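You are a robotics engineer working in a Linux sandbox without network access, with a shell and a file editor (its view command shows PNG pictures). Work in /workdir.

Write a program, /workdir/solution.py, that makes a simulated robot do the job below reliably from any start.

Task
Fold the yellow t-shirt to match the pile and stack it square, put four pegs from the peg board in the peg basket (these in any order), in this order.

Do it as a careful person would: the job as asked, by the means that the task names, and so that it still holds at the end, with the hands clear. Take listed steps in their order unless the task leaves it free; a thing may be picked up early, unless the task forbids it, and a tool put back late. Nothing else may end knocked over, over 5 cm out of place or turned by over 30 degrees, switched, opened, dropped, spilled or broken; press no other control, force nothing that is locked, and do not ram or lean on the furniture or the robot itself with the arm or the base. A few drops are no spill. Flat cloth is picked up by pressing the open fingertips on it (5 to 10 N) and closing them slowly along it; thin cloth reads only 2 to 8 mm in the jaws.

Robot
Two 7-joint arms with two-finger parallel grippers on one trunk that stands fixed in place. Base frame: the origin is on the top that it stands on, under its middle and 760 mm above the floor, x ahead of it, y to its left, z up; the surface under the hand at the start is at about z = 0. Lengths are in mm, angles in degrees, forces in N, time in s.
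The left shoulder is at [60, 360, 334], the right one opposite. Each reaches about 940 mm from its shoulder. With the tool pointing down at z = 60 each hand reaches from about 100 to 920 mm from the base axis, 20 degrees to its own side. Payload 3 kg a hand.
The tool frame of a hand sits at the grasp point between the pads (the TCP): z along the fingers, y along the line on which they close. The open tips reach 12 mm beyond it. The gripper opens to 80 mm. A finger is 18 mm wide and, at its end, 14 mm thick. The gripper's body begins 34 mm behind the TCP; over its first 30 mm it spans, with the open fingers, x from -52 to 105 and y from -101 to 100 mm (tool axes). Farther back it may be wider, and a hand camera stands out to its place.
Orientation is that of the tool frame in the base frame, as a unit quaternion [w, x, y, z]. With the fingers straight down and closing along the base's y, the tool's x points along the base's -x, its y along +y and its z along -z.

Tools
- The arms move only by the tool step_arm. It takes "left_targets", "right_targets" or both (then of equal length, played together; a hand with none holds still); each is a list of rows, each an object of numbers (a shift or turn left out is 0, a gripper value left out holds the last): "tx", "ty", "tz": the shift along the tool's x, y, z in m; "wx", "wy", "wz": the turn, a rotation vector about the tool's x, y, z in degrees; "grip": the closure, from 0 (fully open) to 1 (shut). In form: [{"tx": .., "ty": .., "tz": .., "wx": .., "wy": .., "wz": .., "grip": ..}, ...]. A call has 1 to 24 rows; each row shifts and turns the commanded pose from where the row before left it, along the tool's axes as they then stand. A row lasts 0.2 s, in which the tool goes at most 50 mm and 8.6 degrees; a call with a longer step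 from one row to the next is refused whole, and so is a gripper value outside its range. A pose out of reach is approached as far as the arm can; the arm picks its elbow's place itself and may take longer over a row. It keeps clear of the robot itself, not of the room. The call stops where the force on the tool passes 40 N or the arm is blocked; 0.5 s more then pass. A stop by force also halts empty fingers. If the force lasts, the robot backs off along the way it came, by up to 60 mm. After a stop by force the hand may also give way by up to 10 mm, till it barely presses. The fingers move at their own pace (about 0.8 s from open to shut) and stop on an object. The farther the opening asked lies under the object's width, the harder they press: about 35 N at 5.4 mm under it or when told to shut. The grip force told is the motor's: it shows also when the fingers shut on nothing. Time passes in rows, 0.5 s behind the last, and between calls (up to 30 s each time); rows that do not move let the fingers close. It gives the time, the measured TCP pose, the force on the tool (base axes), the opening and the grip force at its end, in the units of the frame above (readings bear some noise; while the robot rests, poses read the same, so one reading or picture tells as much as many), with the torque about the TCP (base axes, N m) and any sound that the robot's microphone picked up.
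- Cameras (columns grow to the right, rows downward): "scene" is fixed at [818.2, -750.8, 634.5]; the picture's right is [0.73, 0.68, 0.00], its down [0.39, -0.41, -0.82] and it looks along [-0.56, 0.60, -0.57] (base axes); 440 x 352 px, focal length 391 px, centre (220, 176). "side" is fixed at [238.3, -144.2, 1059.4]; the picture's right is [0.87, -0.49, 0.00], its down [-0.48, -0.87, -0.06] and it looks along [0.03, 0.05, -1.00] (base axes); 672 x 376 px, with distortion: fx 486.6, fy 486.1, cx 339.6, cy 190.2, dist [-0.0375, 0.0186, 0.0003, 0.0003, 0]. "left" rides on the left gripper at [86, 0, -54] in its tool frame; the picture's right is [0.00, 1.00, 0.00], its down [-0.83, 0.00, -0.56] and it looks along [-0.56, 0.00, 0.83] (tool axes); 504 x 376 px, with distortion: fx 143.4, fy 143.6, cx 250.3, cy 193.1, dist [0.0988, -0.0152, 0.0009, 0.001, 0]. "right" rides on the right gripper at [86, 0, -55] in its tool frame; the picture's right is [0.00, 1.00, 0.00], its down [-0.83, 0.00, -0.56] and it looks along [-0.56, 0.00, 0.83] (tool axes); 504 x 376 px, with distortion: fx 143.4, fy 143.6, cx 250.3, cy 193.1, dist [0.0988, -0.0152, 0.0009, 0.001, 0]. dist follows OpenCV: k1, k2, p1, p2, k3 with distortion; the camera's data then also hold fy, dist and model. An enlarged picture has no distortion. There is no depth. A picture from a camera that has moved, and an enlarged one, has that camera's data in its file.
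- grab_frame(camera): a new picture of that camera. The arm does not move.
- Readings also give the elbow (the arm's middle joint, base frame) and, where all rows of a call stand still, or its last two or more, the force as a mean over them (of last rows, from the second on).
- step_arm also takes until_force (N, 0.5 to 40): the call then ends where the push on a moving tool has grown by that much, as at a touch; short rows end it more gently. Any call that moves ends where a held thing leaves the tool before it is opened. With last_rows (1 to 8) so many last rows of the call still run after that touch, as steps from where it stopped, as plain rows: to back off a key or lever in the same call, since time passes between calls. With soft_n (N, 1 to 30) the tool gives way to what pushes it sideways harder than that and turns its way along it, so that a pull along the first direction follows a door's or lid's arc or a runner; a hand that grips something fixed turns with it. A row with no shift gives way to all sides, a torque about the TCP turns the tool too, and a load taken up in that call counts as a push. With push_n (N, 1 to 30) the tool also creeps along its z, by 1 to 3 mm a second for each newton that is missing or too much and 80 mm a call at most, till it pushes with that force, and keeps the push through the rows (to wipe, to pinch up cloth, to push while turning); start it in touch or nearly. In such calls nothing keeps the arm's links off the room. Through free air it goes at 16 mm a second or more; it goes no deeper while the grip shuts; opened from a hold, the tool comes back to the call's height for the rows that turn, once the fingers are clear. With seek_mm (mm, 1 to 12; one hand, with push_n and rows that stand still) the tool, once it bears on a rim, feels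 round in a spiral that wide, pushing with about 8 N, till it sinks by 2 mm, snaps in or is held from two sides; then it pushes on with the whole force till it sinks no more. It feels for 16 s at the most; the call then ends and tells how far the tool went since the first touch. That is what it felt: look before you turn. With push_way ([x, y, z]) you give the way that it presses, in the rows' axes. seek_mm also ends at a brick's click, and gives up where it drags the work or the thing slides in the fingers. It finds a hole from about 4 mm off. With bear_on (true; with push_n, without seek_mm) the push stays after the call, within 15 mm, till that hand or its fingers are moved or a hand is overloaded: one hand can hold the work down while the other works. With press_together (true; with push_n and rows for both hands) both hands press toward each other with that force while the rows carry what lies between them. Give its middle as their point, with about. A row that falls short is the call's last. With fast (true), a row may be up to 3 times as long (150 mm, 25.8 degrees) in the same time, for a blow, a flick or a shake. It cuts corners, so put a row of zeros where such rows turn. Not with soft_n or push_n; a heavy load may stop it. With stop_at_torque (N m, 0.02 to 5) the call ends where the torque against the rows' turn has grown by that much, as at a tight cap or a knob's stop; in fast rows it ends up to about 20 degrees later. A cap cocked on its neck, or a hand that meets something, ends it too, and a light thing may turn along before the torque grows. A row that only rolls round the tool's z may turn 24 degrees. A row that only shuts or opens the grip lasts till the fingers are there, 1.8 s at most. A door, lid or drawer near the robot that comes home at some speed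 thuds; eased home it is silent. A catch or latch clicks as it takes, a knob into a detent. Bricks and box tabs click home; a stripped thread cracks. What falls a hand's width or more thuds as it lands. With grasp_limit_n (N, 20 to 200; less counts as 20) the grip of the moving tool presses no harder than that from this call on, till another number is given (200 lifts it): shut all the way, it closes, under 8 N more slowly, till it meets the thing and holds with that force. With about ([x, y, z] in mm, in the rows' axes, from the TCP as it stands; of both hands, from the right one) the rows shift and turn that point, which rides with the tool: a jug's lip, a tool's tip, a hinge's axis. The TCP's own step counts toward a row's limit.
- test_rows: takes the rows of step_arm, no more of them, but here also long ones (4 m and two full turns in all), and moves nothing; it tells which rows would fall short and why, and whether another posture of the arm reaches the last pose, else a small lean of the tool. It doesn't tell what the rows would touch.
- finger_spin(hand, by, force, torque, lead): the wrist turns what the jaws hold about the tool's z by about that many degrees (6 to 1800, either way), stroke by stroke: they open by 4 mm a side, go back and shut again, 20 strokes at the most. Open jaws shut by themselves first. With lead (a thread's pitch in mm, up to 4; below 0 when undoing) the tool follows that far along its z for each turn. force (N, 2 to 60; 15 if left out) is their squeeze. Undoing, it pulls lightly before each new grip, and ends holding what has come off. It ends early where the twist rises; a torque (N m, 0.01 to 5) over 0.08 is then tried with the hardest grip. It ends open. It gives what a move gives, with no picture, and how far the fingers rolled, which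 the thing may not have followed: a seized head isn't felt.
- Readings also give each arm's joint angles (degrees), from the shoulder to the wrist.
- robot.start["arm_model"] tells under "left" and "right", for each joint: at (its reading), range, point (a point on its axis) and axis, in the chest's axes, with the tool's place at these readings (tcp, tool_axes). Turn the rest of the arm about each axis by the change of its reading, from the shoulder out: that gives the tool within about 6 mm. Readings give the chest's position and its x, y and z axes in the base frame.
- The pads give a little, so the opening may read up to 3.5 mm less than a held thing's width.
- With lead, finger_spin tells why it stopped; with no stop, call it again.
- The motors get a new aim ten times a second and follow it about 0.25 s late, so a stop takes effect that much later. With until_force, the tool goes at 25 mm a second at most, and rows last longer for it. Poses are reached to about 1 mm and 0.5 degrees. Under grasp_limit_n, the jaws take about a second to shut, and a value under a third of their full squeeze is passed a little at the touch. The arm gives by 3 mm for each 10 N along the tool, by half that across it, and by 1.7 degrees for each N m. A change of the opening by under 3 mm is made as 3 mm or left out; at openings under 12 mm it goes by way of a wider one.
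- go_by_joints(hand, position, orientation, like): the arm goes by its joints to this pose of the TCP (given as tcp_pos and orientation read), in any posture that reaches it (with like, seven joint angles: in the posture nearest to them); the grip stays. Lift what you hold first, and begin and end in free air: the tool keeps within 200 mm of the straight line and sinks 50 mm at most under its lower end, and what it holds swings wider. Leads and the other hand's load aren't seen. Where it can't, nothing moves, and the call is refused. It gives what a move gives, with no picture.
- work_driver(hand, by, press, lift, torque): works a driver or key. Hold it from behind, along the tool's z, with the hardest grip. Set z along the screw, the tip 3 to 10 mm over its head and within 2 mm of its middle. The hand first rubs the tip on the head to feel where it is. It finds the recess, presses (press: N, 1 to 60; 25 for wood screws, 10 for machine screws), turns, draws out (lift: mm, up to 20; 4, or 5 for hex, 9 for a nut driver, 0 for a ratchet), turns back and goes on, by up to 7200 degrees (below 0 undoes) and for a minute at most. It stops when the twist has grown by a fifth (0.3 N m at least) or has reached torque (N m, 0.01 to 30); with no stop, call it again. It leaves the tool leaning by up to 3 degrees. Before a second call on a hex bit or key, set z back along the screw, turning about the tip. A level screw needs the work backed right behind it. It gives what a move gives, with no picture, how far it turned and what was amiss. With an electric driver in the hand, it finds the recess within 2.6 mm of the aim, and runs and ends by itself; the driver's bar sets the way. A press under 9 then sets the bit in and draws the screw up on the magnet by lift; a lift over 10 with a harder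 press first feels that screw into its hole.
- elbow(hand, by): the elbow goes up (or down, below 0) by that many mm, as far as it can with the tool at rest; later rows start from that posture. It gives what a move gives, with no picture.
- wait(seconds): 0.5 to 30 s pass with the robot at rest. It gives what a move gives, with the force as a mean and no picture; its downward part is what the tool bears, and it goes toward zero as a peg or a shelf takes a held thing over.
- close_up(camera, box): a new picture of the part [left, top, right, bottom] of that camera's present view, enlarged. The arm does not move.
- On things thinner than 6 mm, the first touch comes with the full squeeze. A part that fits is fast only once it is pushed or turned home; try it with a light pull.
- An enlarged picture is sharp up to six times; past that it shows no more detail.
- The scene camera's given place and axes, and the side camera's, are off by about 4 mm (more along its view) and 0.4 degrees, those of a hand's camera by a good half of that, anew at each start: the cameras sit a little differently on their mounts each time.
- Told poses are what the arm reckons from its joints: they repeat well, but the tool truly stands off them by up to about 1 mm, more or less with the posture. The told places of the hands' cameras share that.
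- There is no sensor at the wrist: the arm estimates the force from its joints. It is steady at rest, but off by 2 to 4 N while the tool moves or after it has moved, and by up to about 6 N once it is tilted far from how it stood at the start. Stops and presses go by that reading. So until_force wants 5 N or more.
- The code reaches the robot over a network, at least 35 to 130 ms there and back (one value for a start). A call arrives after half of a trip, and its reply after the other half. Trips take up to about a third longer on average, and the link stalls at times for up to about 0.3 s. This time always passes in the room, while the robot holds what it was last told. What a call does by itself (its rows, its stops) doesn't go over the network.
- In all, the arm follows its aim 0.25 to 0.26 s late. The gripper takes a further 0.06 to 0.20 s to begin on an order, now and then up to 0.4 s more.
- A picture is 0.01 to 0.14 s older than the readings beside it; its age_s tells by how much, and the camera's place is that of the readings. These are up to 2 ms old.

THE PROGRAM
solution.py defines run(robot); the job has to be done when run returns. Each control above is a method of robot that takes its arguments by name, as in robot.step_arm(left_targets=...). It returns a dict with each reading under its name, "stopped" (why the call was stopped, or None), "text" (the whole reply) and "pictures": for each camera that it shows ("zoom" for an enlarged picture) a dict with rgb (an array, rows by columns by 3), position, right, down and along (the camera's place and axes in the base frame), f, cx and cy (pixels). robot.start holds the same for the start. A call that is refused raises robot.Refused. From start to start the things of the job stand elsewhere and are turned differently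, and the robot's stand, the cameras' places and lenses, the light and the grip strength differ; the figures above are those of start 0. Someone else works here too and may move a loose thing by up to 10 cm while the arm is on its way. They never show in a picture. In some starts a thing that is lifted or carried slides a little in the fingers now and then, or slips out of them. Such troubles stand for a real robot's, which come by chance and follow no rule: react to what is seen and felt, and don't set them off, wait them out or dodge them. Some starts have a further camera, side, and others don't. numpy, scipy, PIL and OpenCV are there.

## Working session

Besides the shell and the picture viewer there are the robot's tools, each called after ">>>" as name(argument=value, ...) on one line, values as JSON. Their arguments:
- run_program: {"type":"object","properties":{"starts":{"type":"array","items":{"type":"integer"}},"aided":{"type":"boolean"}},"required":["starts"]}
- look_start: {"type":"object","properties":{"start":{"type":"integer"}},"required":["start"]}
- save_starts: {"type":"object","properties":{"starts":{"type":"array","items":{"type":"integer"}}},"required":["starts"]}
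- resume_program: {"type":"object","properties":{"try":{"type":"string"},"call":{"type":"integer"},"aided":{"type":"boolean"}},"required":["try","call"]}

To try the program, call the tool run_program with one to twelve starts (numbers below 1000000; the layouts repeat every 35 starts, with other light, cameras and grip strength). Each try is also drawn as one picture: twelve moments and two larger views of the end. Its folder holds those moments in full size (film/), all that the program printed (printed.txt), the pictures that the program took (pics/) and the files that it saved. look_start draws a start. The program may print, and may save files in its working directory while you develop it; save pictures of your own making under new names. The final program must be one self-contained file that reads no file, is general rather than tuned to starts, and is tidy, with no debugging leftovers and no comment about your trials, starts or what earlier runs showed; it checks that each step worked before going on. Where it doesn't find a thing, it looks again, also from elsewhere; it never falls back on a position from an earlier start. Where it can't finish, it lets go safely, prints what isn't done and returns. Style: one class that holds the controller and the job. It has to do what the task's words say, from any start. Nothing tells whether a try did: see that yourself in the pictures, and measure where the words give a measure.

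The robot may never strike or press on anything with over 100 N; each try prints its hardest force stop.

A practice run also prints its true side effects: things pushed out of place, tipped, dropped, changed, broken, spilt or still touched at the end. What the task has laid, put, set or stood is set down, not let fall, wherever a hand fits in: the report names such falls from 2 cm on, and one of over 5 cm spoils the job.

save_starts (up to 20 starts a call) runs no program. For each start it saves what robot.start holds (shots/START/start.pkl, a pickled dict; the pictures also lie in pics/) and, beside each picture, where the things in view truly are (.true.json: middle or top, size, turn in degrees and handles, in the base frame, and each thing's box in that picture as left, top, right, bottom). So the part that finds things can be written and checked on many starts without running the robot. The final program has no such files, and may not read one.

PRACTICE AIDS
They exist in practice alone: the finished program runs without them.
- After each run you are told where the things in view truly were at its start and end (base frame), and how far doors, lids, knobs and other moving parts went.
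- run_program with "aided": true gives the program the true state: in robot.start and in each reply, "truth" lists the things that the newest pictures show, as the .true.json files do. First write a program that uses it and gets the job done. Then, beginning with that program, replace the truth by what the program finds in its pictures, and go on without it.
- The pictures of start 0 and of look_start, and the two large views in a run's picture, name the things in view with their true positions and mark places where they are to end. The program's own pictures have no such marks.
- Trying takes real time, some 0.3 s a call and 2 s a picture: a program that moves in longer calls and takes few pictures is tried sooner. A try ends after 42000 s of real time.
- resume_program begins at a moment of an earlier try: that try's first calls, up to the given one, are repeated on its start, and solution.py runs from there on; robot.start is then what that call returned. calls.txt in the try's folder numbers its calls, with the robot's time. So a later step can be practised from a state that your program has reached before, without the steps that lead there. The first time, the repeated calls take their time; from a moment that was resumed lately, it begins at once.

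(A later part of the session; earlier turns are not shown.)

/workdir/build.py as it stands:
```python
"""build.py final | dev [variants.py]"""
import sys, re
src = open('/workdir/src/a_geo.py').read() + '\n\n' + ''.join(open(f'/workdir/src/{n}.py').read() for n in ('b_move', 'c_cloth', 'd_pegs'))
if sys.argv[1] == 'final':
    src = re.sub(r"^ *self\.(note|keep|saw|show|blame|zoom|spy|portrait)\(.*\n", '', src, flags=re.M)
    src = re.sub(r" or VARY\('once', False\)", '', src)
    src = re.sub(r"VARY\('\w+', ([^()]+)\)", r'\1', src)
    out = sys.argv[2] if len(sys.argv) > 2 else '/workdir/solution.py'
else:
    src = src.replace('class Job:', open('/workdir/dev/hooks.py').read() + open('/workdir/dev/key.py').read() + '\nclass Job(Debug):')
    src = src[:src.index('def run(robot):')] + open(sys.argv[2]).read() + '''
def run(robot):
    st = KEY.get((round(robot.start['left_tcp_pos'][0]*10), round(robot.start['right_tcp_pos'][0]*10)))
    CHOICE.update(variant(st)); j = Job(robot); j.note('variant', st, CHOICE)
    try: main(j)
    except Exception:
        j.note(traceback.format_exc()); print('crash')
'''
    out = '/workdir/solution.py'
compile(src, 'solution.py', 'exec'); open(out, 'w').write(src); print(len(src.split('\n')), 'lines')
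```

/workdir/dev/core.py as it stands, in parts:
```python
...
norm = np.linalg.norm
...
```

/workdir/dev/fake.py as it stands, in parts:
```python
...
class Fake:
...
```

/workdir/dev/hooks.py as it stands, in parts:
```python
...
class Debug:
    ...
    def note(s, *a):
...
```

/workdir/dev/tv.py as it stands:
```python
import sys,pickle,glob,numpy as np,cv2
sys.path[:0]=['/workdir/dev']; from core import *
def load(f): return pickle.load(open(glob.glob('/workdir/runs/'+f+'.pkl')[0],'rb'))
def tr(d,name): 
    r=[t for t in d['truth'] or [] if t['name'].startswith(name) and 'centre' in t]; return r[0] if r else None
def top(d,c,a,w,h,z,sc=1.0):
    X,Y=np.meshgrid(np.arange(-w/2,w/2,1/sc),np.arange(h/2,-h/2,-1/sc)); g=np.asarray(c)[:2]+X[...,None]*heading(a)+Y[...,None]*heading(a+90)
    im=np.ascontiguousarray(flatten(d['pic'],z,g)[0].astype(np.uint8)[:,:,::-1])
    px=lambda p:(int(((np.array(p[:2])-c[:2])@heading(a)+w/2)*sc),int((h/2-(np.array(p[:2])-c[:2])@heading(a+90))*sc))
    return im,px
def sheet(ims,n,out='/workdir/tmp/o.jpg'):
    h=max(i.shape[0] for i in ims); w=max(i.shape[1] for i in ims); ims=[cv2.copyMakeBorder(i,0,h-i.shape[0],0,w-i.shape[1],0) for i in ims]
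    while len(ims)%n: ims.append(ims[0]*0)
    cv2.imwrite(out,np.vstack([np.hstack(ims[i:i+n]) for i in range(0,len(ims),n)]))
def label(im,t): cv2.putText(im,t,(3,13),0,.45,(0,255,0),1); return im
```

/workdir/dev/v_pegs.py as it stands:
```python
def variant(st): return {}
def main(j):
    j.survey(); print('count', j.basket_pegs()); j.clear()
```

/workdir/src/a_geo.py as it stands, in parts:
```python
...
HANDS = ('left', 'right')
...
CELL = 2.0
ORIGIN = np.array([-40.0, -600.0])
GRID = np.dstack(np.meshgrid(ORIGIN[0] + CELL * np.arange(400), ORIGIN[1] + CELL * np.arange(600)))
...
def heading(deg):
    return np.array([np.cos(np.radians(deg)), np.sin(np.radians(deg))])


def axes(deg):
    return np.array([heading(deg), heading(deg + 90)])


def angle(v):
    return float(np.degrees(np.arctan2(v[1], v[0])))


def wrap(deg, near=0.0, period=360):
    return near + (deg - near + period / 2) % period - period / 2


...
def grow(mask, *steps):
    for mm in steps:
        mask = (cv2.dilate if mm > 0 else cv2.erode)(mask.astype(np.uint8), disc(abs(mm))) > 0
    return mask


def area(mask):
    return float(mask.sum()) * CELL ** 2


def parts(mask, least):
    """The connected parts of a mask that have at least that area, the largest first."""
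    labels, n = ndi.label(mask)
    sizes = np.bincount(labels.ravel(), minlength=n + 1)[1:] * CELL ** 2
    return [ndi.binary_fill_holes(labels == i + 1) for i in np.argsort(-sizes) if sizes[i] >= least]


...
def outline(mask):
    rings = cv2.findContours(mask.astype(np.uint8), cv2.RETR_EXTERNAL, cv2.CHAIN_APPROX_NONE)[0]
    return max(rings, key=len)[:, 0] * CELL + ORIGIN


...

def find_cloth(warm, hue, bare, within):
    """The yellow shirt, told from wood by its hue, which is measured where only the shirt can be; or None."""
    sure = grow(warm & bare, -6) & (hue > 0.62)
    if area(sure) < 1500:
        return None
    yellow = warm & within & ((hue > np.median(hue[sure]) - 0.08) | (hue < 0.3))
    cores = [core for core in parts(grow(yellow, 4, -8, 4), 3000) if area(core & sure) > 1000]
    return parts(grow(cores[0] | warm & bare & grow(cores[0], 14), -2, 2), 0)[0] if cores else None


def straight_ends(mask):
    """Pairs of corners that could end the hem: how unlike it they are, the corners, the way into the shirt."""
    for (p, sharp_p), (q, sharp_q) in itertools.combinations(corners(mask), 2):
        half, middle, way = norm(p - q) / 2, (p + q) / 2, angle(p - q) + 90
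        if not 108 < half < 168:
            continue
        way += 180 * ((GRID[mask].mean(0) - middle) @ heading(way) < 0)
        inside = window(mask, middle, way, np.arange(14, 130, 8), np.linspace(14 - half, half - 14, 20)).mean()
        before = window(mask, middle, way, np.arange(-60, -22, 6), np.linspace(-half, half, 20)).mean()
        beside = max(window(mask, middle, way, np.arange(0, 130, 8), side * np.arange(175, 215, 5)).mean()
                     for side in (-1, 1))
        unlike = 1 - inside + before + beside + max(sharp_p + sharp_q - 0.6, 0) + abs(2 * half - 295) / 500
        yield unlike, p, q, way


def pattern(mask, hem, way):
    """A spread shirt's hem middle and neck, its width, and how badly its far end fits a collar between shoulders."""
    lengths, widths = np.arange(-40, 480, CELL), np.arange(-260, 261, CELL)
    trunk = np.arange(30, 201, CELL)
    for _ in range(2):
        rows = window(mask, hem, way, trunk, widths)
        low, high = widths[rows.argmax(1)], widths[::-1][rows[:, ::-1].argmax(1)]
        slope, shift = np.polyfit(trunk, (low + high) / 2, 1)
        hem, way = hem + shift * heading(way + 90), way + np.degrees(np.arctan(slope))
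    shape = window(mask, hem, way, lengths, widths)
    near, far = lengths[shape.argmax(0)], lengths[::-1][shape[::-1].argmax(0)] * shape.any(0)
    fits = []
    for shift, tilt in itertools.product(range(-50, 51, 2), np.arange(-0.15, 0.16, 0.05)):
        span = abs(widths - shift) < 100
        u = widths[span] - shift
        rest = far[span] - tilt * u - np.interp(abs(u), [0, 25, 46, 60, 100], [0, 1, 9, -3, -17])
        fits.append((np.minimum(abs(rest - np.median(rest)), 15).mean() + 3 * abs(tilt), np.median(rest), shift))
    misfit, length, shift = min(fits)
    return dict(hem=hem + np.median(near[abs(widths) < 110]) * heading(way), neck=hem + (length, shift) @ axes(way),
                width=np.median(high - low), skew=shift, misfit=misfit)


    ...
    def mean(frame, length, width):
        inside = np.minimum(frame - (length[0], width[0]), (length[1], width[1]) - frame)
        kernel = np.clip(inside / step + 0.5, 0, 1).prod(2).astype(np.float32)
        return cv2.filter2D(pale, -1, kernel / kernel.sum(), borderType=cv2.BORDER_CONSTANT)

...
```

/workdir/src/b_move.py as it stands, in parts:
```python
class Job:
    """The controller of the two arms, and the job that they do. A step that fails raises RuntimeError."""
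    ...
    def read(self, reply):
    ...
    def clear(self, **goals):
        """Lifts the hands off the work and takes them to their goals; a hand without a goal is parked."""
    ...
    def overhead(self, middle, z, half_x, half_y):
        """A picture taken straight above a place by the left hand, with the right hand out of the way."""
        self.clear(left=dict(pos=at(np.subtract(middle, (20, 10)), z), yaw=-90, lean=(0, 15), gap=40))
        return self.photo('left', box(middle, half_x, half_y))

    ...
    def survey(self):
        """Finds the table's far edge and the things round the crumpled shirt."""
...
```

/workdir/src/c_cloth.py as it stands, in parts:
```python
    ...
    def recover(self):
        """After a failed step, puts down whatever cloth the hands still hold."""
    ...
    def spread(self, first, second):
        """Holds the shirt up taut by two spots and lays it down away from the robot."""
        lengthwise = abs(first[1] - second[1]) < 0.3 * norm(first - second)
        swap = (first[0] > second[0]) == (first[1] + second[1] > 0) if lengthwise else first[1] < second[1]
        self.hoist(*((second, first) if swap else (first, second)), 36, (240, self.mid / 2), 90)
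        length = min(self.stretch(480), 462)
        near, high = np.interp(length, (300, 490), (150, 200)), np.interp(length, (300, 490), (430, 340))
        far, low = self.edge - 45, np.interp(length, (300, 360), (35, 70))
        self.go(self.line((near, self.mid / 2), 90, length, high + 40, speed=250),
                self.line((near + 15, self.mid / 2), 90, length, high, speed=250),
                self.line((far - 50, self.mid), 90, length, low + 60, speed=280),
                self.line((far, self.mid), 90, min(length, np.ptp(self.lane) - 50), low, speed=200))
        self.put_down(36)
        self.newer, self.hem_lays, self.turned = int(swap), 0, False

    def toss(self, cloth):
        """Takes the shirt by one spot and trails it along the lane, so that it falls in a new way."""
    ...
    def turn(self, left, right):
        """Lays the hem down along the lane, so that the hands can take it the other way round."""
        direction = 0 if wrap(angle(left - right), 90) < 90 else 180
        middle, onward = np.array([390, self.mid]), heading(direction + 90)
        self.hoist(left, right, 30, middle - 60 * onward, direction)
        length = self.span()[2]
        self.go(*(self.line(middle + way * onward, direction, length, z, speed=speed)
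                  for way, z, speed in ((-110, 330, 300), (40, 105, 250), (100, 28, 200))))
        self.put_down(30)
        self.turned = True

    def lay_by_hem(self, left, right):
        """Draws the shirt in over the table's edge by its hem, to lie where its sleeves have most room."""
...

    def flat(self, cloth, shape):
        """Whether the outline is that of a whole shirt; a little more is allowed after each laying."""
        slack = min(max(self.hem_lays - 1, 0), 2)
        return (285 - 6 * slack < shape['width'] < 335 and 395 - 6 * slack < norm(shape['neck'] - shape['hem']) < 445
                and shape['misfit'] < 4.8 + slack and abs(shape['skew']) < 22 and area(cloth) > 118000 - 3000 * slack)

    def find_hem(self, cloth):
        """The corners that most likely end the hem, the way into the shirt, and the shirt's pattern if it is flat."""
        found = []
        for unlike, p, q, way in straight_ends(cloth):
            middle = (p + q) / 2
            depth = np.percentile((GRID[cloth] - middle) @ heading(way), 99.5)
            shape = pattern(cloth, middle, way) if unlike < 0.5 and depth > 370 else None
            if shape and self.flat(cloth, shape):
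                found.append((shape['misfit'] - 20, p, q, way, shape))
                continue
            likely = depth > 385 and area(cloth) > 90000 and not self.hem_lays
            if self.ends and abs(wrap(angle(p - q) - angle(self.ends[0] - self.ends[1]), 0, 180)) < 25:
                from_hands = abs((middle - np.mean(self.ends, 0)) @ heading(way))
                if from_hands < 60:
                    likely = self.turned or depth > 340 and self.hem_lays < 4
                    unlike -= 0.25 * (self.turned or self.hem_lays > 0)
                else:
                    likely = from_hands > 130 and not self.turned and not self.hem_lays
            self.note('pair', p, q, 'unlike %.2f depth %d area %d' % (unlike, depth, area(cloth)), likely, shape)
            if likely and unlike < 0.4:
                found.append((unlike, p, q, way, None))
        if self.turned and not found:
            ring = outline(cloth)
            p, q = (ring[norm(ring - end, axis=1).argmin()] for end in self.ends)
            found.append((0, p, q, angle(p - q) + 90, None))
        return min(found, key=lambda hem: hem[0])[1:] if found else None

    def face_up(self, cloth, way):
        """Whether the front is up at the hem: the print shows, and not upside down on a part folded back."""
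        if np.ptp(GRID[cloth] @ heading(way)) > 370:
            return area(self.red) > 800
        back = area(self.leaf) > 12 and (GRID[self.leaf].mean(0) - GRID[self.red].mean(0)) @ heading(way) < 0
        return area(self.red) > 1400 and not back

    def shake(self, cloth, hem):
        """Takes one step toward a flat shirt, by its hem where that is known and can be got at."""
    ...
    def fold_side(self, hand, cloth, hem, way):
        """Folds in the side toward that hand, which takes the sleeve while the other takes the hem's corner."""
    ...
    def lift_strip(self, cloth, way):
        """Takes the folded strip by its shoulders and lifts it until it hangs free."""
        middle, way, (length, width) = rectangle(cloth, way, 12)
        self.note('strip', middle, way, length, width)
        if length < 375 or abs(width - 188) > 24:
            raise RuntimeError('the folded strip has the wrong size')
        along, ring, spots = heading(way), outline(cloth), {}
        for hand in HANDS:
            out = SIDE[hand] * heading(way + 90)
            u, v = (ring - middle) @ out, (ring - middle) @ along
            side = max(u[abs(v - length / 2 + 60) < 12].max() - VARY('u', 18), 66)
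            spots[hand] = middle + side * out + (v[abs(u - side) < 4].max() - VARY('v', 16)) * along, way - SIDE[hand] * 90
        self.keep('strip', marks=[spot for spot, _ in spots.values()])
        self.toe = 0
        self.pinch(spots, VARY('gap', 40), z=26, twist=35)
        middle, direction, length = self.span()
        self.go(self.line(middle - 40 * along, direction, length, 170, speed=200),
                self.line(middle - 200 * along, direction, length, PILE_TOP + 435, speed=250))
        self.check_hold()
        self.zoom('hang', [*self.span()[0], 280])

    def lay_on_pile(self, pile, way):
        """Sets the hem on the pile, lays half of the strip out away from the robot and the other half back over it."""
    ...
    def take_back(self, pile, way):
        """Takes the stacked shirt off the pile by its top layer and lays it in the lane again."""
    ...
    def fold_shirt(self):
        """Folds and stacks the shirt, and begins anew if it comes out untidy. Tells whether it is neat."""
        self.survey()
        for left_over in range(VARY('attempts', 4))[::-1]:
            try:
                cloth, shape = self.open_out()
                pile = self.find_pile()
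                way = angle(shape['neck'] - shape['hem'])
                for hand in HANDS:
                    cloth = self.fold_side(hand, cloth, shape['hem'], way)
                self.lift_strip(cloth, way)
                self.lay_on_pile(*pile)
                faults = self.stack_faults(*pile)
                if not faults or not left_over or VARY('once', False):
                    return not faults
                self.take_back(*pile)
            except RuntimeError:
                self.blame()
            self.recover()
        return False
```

```bash
cd /workdir; python3 - <<'EOF'
s=open('src/c_cloth.py').read()
a=s.index("    def flat(self"); b=s.index("    def face_up(")
s=s[:a]+'''    def flat(self, cloth, shape):
        """Whether the outline is that of a smooth shirt; a little more is allowed after each laying."""
        slack = np.clip(self.hem_lays - 1, 0, 2)
        return (285 - 6 * slack < shape['width'] < 335 and 395 - 6 * slack < shape['length'] < 445
                and shape['misfit'] < 4.8 + slack and abs(shape['skew']) < 22 + 7 * slack
                and area(cloth) > 118000 - 3000 * slack)

    def find_hem(self, cloth):
        """The corners that most likely end the hem, the way into the shirt, and the shirt's pattern if it is flat."""
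        found = []
        for unlike, p, q, way in straight_ends(cloth):
            middle = (p + q) / 2
            if unlike > 0.42:
                continue
            shape = pattern(cloth, middle, way) if ((GRID[cloth] - middle) @ heading(way)).max() > 335 else None
            parallel = self.ends and abs(wrap(angle(p - q) - angle(self.ends[0] - self.ends[1]), 0, 180)) < 25
            from_hands = abs((middle - np.mean(self.ends, 0)) @ heading(way)) if parallel else np.nan
            self.note('pair', p, q, 'unlike %.2f' % unlike, from_hands, shape)
            if self.turned:
                if from_hands < 60:
                    found.append((unlike, p, q, way, None))
            elif shape and self.flat(cloth, shape):
                found.append((unlike - 1, p, q, way, shape))
            elif self.hem_lays < 4:
                if shape and shape['length'] > 345 and shape['width'] < 335 and shape['misfit'] < 7:
                    found.append((unlike + shape['misfit'] / 25 - 0.35, p, q, way, None))
                elif from_hands > 130 and not (shape and shape['width'] > 345):
                    found.append((unlike, p, q, way, None))
        if self.turned and not found:
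            ring = outline(cloth)
            p, q = (ring[norm(ring - end, axis=1).argmin()] for end in self.ends)
            found.append((0, p, q, angle(p - q) + 90, None))
        return min(found, key=lambda hem: hem[0])[1:] if found else None

'''+s[b:]
open('src/c_cloth.py','w').write(s)
s=open('src/a_geo.py').read()
s=s.replace('''    return dict(hem=hem + np.median(near[abs(widths) < 110]) * heading(way), neck=hem + (length, shift) @ axes(way),
                width=np.median(high - low), skew=shift, misfit=misfit)''','''    hem, neck = hem + np.median(near[abs(widths) < 110]) * heading(way), hem + (length, shift) @ axes(way)
    return dict(hem=hem, way=angle(neck - hem), length=norm(neck - hem), width=np.median(high - low), skew=shift,
                misfit=misfit)''').replace("A spread shirt's hem middle and neck, its width, and how badly its far end fits a collar between shoulders.","A spread shirt's hem middle, axis and size, and how badly its far end fits a collar between shoulders.")
open('src/a_geo.py','w').write(s)
s=open('src/c_cloth.py').read()
s=s.replace('''                way = angle(shape['neck'] - shape['hem'])
                for hand in HANDS:
                    cloth = self.fold_side(hand, cloth, shape['hem'], way)
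                self.lift_strip(cloth, way)''','''                for hand in HANDS:
                    cloth = self.fold_side(hand, cloth, shape['hem'], shape['way'])
                self.lift_strip(cloth, shape['way'])''')
open('src/c_cloth.py','w').write(s)
EOF
python3 build.py dev dev/v_pegs.py; python3 tmp/t3.py | awk '$3=="HEM" && $5>60 || $3=="spread"' | cut -c1-70
cat > tmp/dry9.py <<'EOF'
import sys,os,pickle,glob,json,numpy as np,cv2
sys.path[:0]=['/workdir','/workdir/dev']; os.chdir('/workdir/tmp/dry')
from fake import Fake; import solution as S; from solution import *
S.DRY=True
def poly(P):
    m=np.zeros(GRID.shape[:2],np.uint8); cv2.fillPoly(m,[np.round((np.array(P)-ORIGIN)/CELL).astype(np.int32)],1); return m>0
half=[(0,155),(260,155),(237,181),(310,236),(390,130),(420,55)]
for run,pile in (('008_start9',((320,387),-17)),('008_start1',((394,300),15)),('008_start26',((395,399),-24)),('008_start4',((369,343),31)),('009_start19',((387,273),-10))):
    st=int(run[9:]); d=pickle.load(open(f'/workdir/runs/{run}/01_survey.pkl','rb'))
    r=Fake(st,lambda s,c:(d['pic'],d['truth'])); j=Job(r); j.keep=lambda *a,**k:None; j.survey(); print('==',st,j.edge,j.lane)
    m=j.look(); r.taut=440; j.shake(m,None); j.look(); r.taut=1e9; print('spread',r.r['time_s'])
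    j.turn(np.array([340,j.mid+140]),np.array([350,j.mid-140])); j.look(); print('turn',r.r['time_s'],j.ends)
    j.lay_by_hem(j.ends[1],j.ends[0]); j.look(); print('lay',r.r['time_s'],j.ends)
    j.lay_by_hem(*j.ends); j.look(); print('lay2',r.r['time_s'],j.ends)
    e=j.ends; j.turn(*j.ends); j.look(); print('turn2',r.r['time_s'],j.ends)
    way=angle(e[0]-e[1])-90; o=np.mean(e,0)-12*heading(way); m=poly([o+(v,u)@axes(way) for v,u in half]+[o+(v,-u)@axes(way) for v,u in half[::-1]])
    U=(GRID-o)@heading(way+90); ms=[m&(U<93),m&(abs(U)<93)]
    def look(z=0): j.overhead((360,j.mid),560,300,300); return ms.pop(0)
    j.look=look
    for h in HANDS: m=j.fold_side(h,m,o,way)
    print('flips',r.r['time_s']); j.lift_strip(m,way); j.lay_on_pile(np.array(pile[0],float),pile[1]); j.overhead(pile[0],480,230,230); print('stack',r.r['time_s'])
    j.take_back(np.array(pile[0],float),pile[1]); j.recover(); j.clear(); j.toss(m)
EOF
rm -f tmp/dry/log.txt; python3 tmp/dry9.py 2>&1 | sed 's/array//g' | cut -c1-200; grep -n "lay at\|TROUBLE\|lean" tmp/dry/log.txt
```

```text
1191 lines
008_start10_c1 spread spread lane (np.float64(-190.0), np.float64(70.0
008_start10_c2 spread spread lane (np.float64(-190.0), np.float64(70.0
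008_start10_c3 spread spread lane (np.float64(-190.0), np.float64(70.0
008_start21_c2 None spread lane (np.float64(-228.0), np.float64(36.0))
008_start21_c3 spread HEM err 216  up=0 chir -1 red 128 leaf 124 lane 
008_start21_c4 spread spread lane (np.float64(-226.0), np.float64(36.0
008_start26_c5 None spread lane (np.float64(-188.0), np.float64(66.0))
008_start31_c1 spread spread lane (np.float64(8.0), np.float64(10.0)) 
008_start4_c1 spread spread lane (np.float64(-240.0), np.float64(48.0)
008_start4_c3 None spread lane (np.float64(-242.0), np.float64(48.0)) 
008_start4_c4 None spread lane (np.float64(-236.0), np.float64(38.0)) 
008_start4_c5 None spread lane (np.float64(-236.0), np.float64(38.0)) 
008_start9_c3 spread spread lane (np.float64(36.0), np.float64(40.0)) 
009_start15_c1 None spread lane (np.float64(-252.0), np.float64(196.0)
009_start15_c2 spread spread lane (np.float64(-252.0), np.float64(196.
009_start15_c3 hem HEM err 66  up=1 chir 1 red 3012 leaf 112 lane (np.
009_start2_c2 None spread lane (np.float64(-292.0), np.float64(196.0))
009_start25_c1 spread spread lane (np.float64(-280.0), np.float64(200.
011_start18_c1 spread spread lane (np.float64(-300.0), np.float64(196.
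011_start18_c2 spread spread lane (np.float64(-300.0), np.float64(194.
== 9 572.0 (np.float64(-168.0), np.float64(244.0))
CLOSE shake>spread -85 arms L3 R3 [([527.,  15.,  70.]), ([527.,  61.,  70.])]
CLOSE shake>spread>put_down>set_jaws -85 arms L3 R3 [([527.,  15.,  70.]), ([527.,  61.,  70.])]
CLOSE look>overhead>clear -86 arms L3 R3 [([527.,  15., 180.]), ([527.,  61., 180.])]
spread 26.85
turn 43.5 [([249.91085303, -61.99996894]), ([530.08922913, -61.99994234])]
lay 62.2 [([174.99988236, 191.00007795]), ([ 174.9995909 , -101.00012236])]
lay2 82.50000000000001 [([175.00001373, 191.00013599]), ([ 175.00010083, -101.0004698 ])]
turn2 102.80000000000001 [([243.9992964 , -62.00011835]), ([536.00067619, -61.99991924])]
JOINTS fold_side>look>overhead>clear>repose>go_by_joints left [340.  28. 560.] [ 52. -12.   2.  97.  -9. 107. -38.] 0
flips 139.79999999999998
CLOSE lay_on_pile 24 arms L0 R4 [([258., 483., 118.]), ([215., 342., 118.])]
CLOSE lay_on_pile>set_jaws 24 arms L0 R4 [([258., 483., 118.]), ([215., 342., 118.])]
CLOSE lay_on_pile 3 arms L0 R4 [([237., 490., 118.]), ([194., 348., 118.])]
CLOSE lay_on_pile 4 arms L0 R4 [([237., 490., 163.]), ([194., 348., 163.])]
stack 164.39999999999998
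== 1 624.0 (np.float64(-300.0), np.float64(184.0))
spread 24.0
CLOSE look>overhead>clear 24 arms L3 R2 [([ 250., -158.,  180.]), ([ 530., -158.,  180.])]
turn 40.85 [([ 249.91083965, -157.99999475]), ([ 530.08920358, -158.0000776 ])]
lay 59.949999999999996 [([227.26101972, 125.2003314 ]), ([ 196.73883346, -165.20020001])]
lay2 80.25000000000001 [([227.26132268, 125.2005301 ]), ([ 196.73893056, -165.20021073])]
turn2 100.35000000000001 [([536.00032174,  42.00005225]), ([243.99967379,  41.99995027])]
JOINTS fold_side>look>overhead>clear>repose>go_by_joints right [ 400. -400.  340.] [ -7. -38.  -0. 153.  -0.  65. -87.] 0
flips 136.95
stack 161.15
== 26 624.0 (np.float64(-190.0), np.float64(250.0))
spread 28.700000000000003
CLOSE look>overhead>clear 23 arms L3 R2 [([ 250., -162.,  180.]), ([ 530., -162.,  180.])]
turn 47.800000000000004 [([ 249.9109441 , -162.00000492]), ([ 530.0890448, -161.999897 ])]
lay 69.55 [([227.26112513, 190.19988411]), ([ 196.73876578, -100.20010384])]
lay2 87.80000000000001 [([227.26116972, 190.2002353 ]), ([ 196.73882558, -100.20034258])]
turn2 105.45000000000002 [([536.0003368 ,  37.99980835]), ([243.99964612,  38.0000277 ])]
JOINTS fold_side>look>overhead>clear>repose>go_by_joints left [340. -72. 560.] [ 59.   4.   1.  77.  -8. 111. -31.] 0
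flips 142.05
CLOSE lay_on_pile -5 arms L2 R3 [([346., 503.,  90.]), ([285., 366.,  90.])]
CLOSE lay_on_pile>set_jaws -5 arms L2 R3 [([346., 503.,  90.]), ([285., 366.,  90.])]
CLOSE lay_on_pile -12 arms L2 R3 [([326., 512.,  90.]), ([265., 375.,  90.])]
CLOSE lay_on_pile -12 arms L2 R3 [([326., 512., 135.]), ([265., 375., 135.])]
stack 167.04999999999998
== 4 570.0 (np.float64(-240.0), np.float64(252.0))
spread 27.450000000000003
CLOSE look>overhead>clear 13 arms L3 R2 [([ 250., -195.,  180.]), ([ 530., -195.,  180.])]
turn 46.95 [([ 249.91071957, -194.99986369]), ([ 530.08932797, -194.99989762])]
CLOSE lay_by_hem>hoist>pinch 14 arms L3 R3 [([ 467., -165.,  280.]), ([ 353., -263.,  207.])]
lay 68.5 [([174.99994475, 140.9998977 ]), ([ 174.9998656 , -151.00011277])]
lay2 89.00000000000001 [([174.99992939, 141.00003535]), ([ 174.99975671, -151.00004025])]
turn2 109.10000000000001 [([536.0002461 ,   4.99979778]), ([243.99982126,   5.00002325])]
JOINTS fold_side>look>overhead>clear>repose>go_by_joints right [ 400. -400.  340.] [ -7. -38.  -0. 153.  -0.  65. -87.] 0
flips 145.50000000000003
stack 170.10000000000002
== 19 624.0 (np.float64(-280.0), np.float64(146.0))
spread 26.850000000000005
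CLOSE look>overhead>clear 12 arms L3 R2 [([ 250., -200.,  180.]), ([ 530., -200.,  180.])]
turn 46.35000000000001 [([ 249.91084095, -199.99990784]), ([ 530.089194  , -200.00003721])]
CLOSE lay_by_hem>hoist>pinch 11 arms L3 R3 [([ 467., -170.,  280.]), ([ 353., -267.,  207.])]
lay 67.9 [([237.35259515, 143.78191033]), ([ 186.64712129, -143.78200913])]
lay2 86.15000000000002 [([237.35239818, 143.78191979]), ([ 186.64720507, -143.78193126])]
turn2 103.40000000000002 [([ 5.35999969e+02, -1.14193553e-05]), ([2.44000061e+02, 4.04019689e-05])]
flips 140.0
stack 164.4
21:    lay at 175 45 0
30:    lay at 175 45 0
69:    lean 31.0 low 66.4
108:    lay at 212.0 -20 -6
117:    lay at 212.0 -20 -6
156:    lean 26.0 low 59.6
199:    lay at 212.0 45 -6
209:    lay at 212.0 45 -6
246:    lean 0.0 low 38.0
288:    lay at 175 -5 0
298:    lay at 175 -5 0
337:    lean 37.0 low 74.4
378:    lay at 212.0 0 -10
388:    lay at 212.0 0 -10
424:    lean 19.0 low 50.2
```

```bash
cd /workdir; python3 - <<'EOF'
s=open('src/a_geo.py').read()
a=s.index("def find_cloth("); b=s.index("def straight_ends(")
s=s[:a]+'''def find_cloth(warm, hue, bare, within):
    """The shirt, or None: what is warm on the bare table, and what has the same hue where it lies over wood."""
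    sure = grow(warm & bare, -6) & (hue > 0.6)
    if area(sure) < 1500:
        return None
    yellow = warm & within & ((hue > np.median(hue[sure]) - 0.08) | (hue < 0.3))
    cores = [core for core in parts(grow(yellow, 4, -8, 4), 3000) if area(core & sure) > 1000]
    if not cores:
        return None
    wood = np.any([*parts(grow(warm & ~yellow, -20, 26), 9000), ~bare], 0)
    return max(parts(grow(cores[0] | warm & ~wood, -2, 2), 0), key=lambda part: area(part & cores[0]))


'''+s[b:]
open('src/a_geo.py','w').write(s)
s=open('src/c_cloth.py').read()
s=s.replace("direction = 0 if wrap(angle(left - right), 90) < 90 else 180","direction = 0 if self.mid < 0 else 180")
s=s.replace("min(length, np.ptp(self.lane) - 50)","min(length, max(np.ptp(self.lane) - 50, 300))")
open('src/c_cloth.py','w').write(s)
EOF
python3 build.py dev dev/v_pegs.py; python3 tmp/t3.py | sed 's/np.float64//g' | awk '{print $1, $(NF-2), $(NF-1)}' | tr -d '(),' | awk '$3-$2<380'; python3 tmp/dry9.py 2>&1 | grep "CLOSE\|REACH\|==\|Error" | sed 's/array//g' | cut -c1-200
```

```text
1194 lines
== 9 572.0 (np.float64(-168.0), np.float64(244.0))
CLOSE lay_on_pile 24 arms L0 R4 [([258., 483., 118.]), ([215., 342., 118.])]
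CLOSE lay_on_pile>set_jaws 24 arms L0 R4 [([258., 483., 118.]), ([215., 342., 118.])]
CLOSE lay_on_pile 3 arms L0 R4 [([237., 490., 118.]), ([194., 348., 118.])]
CLOSE lay_on_pile 4 arms L0 R4 [([237., 490., 163.]), ([194., 348., 163.])]
== 1 624.0 (np.float64(-300.0), np.float64(184.0))
== 26 624.0 (np.float64(-190.0), np.float64(250.0))
CLOSE lay_on_pile -5 arms L2 R3 [([346., 503.,  90.]), ([285., 366.,  90.])]
CLOSE lay_on_pile>set_jaws -5 arms L2 R3 [([346., 503.,  90.]), ([285., 366.,  90.])]
CLOSE lay_on_pile -12 arms L2 R3 [([326., 512.,  90.]), ([265., 375.,  90.])]
CLOSE lay_on_pile -12 arms L2 R3 [([326., 512., 135.]), ([265., 375., 135.])]
== 4 570.0 (np.float64(-240.0), np.float64(252.0))
== 19 624.0 (np.float64(-280.0), np.float64(146.0))
```

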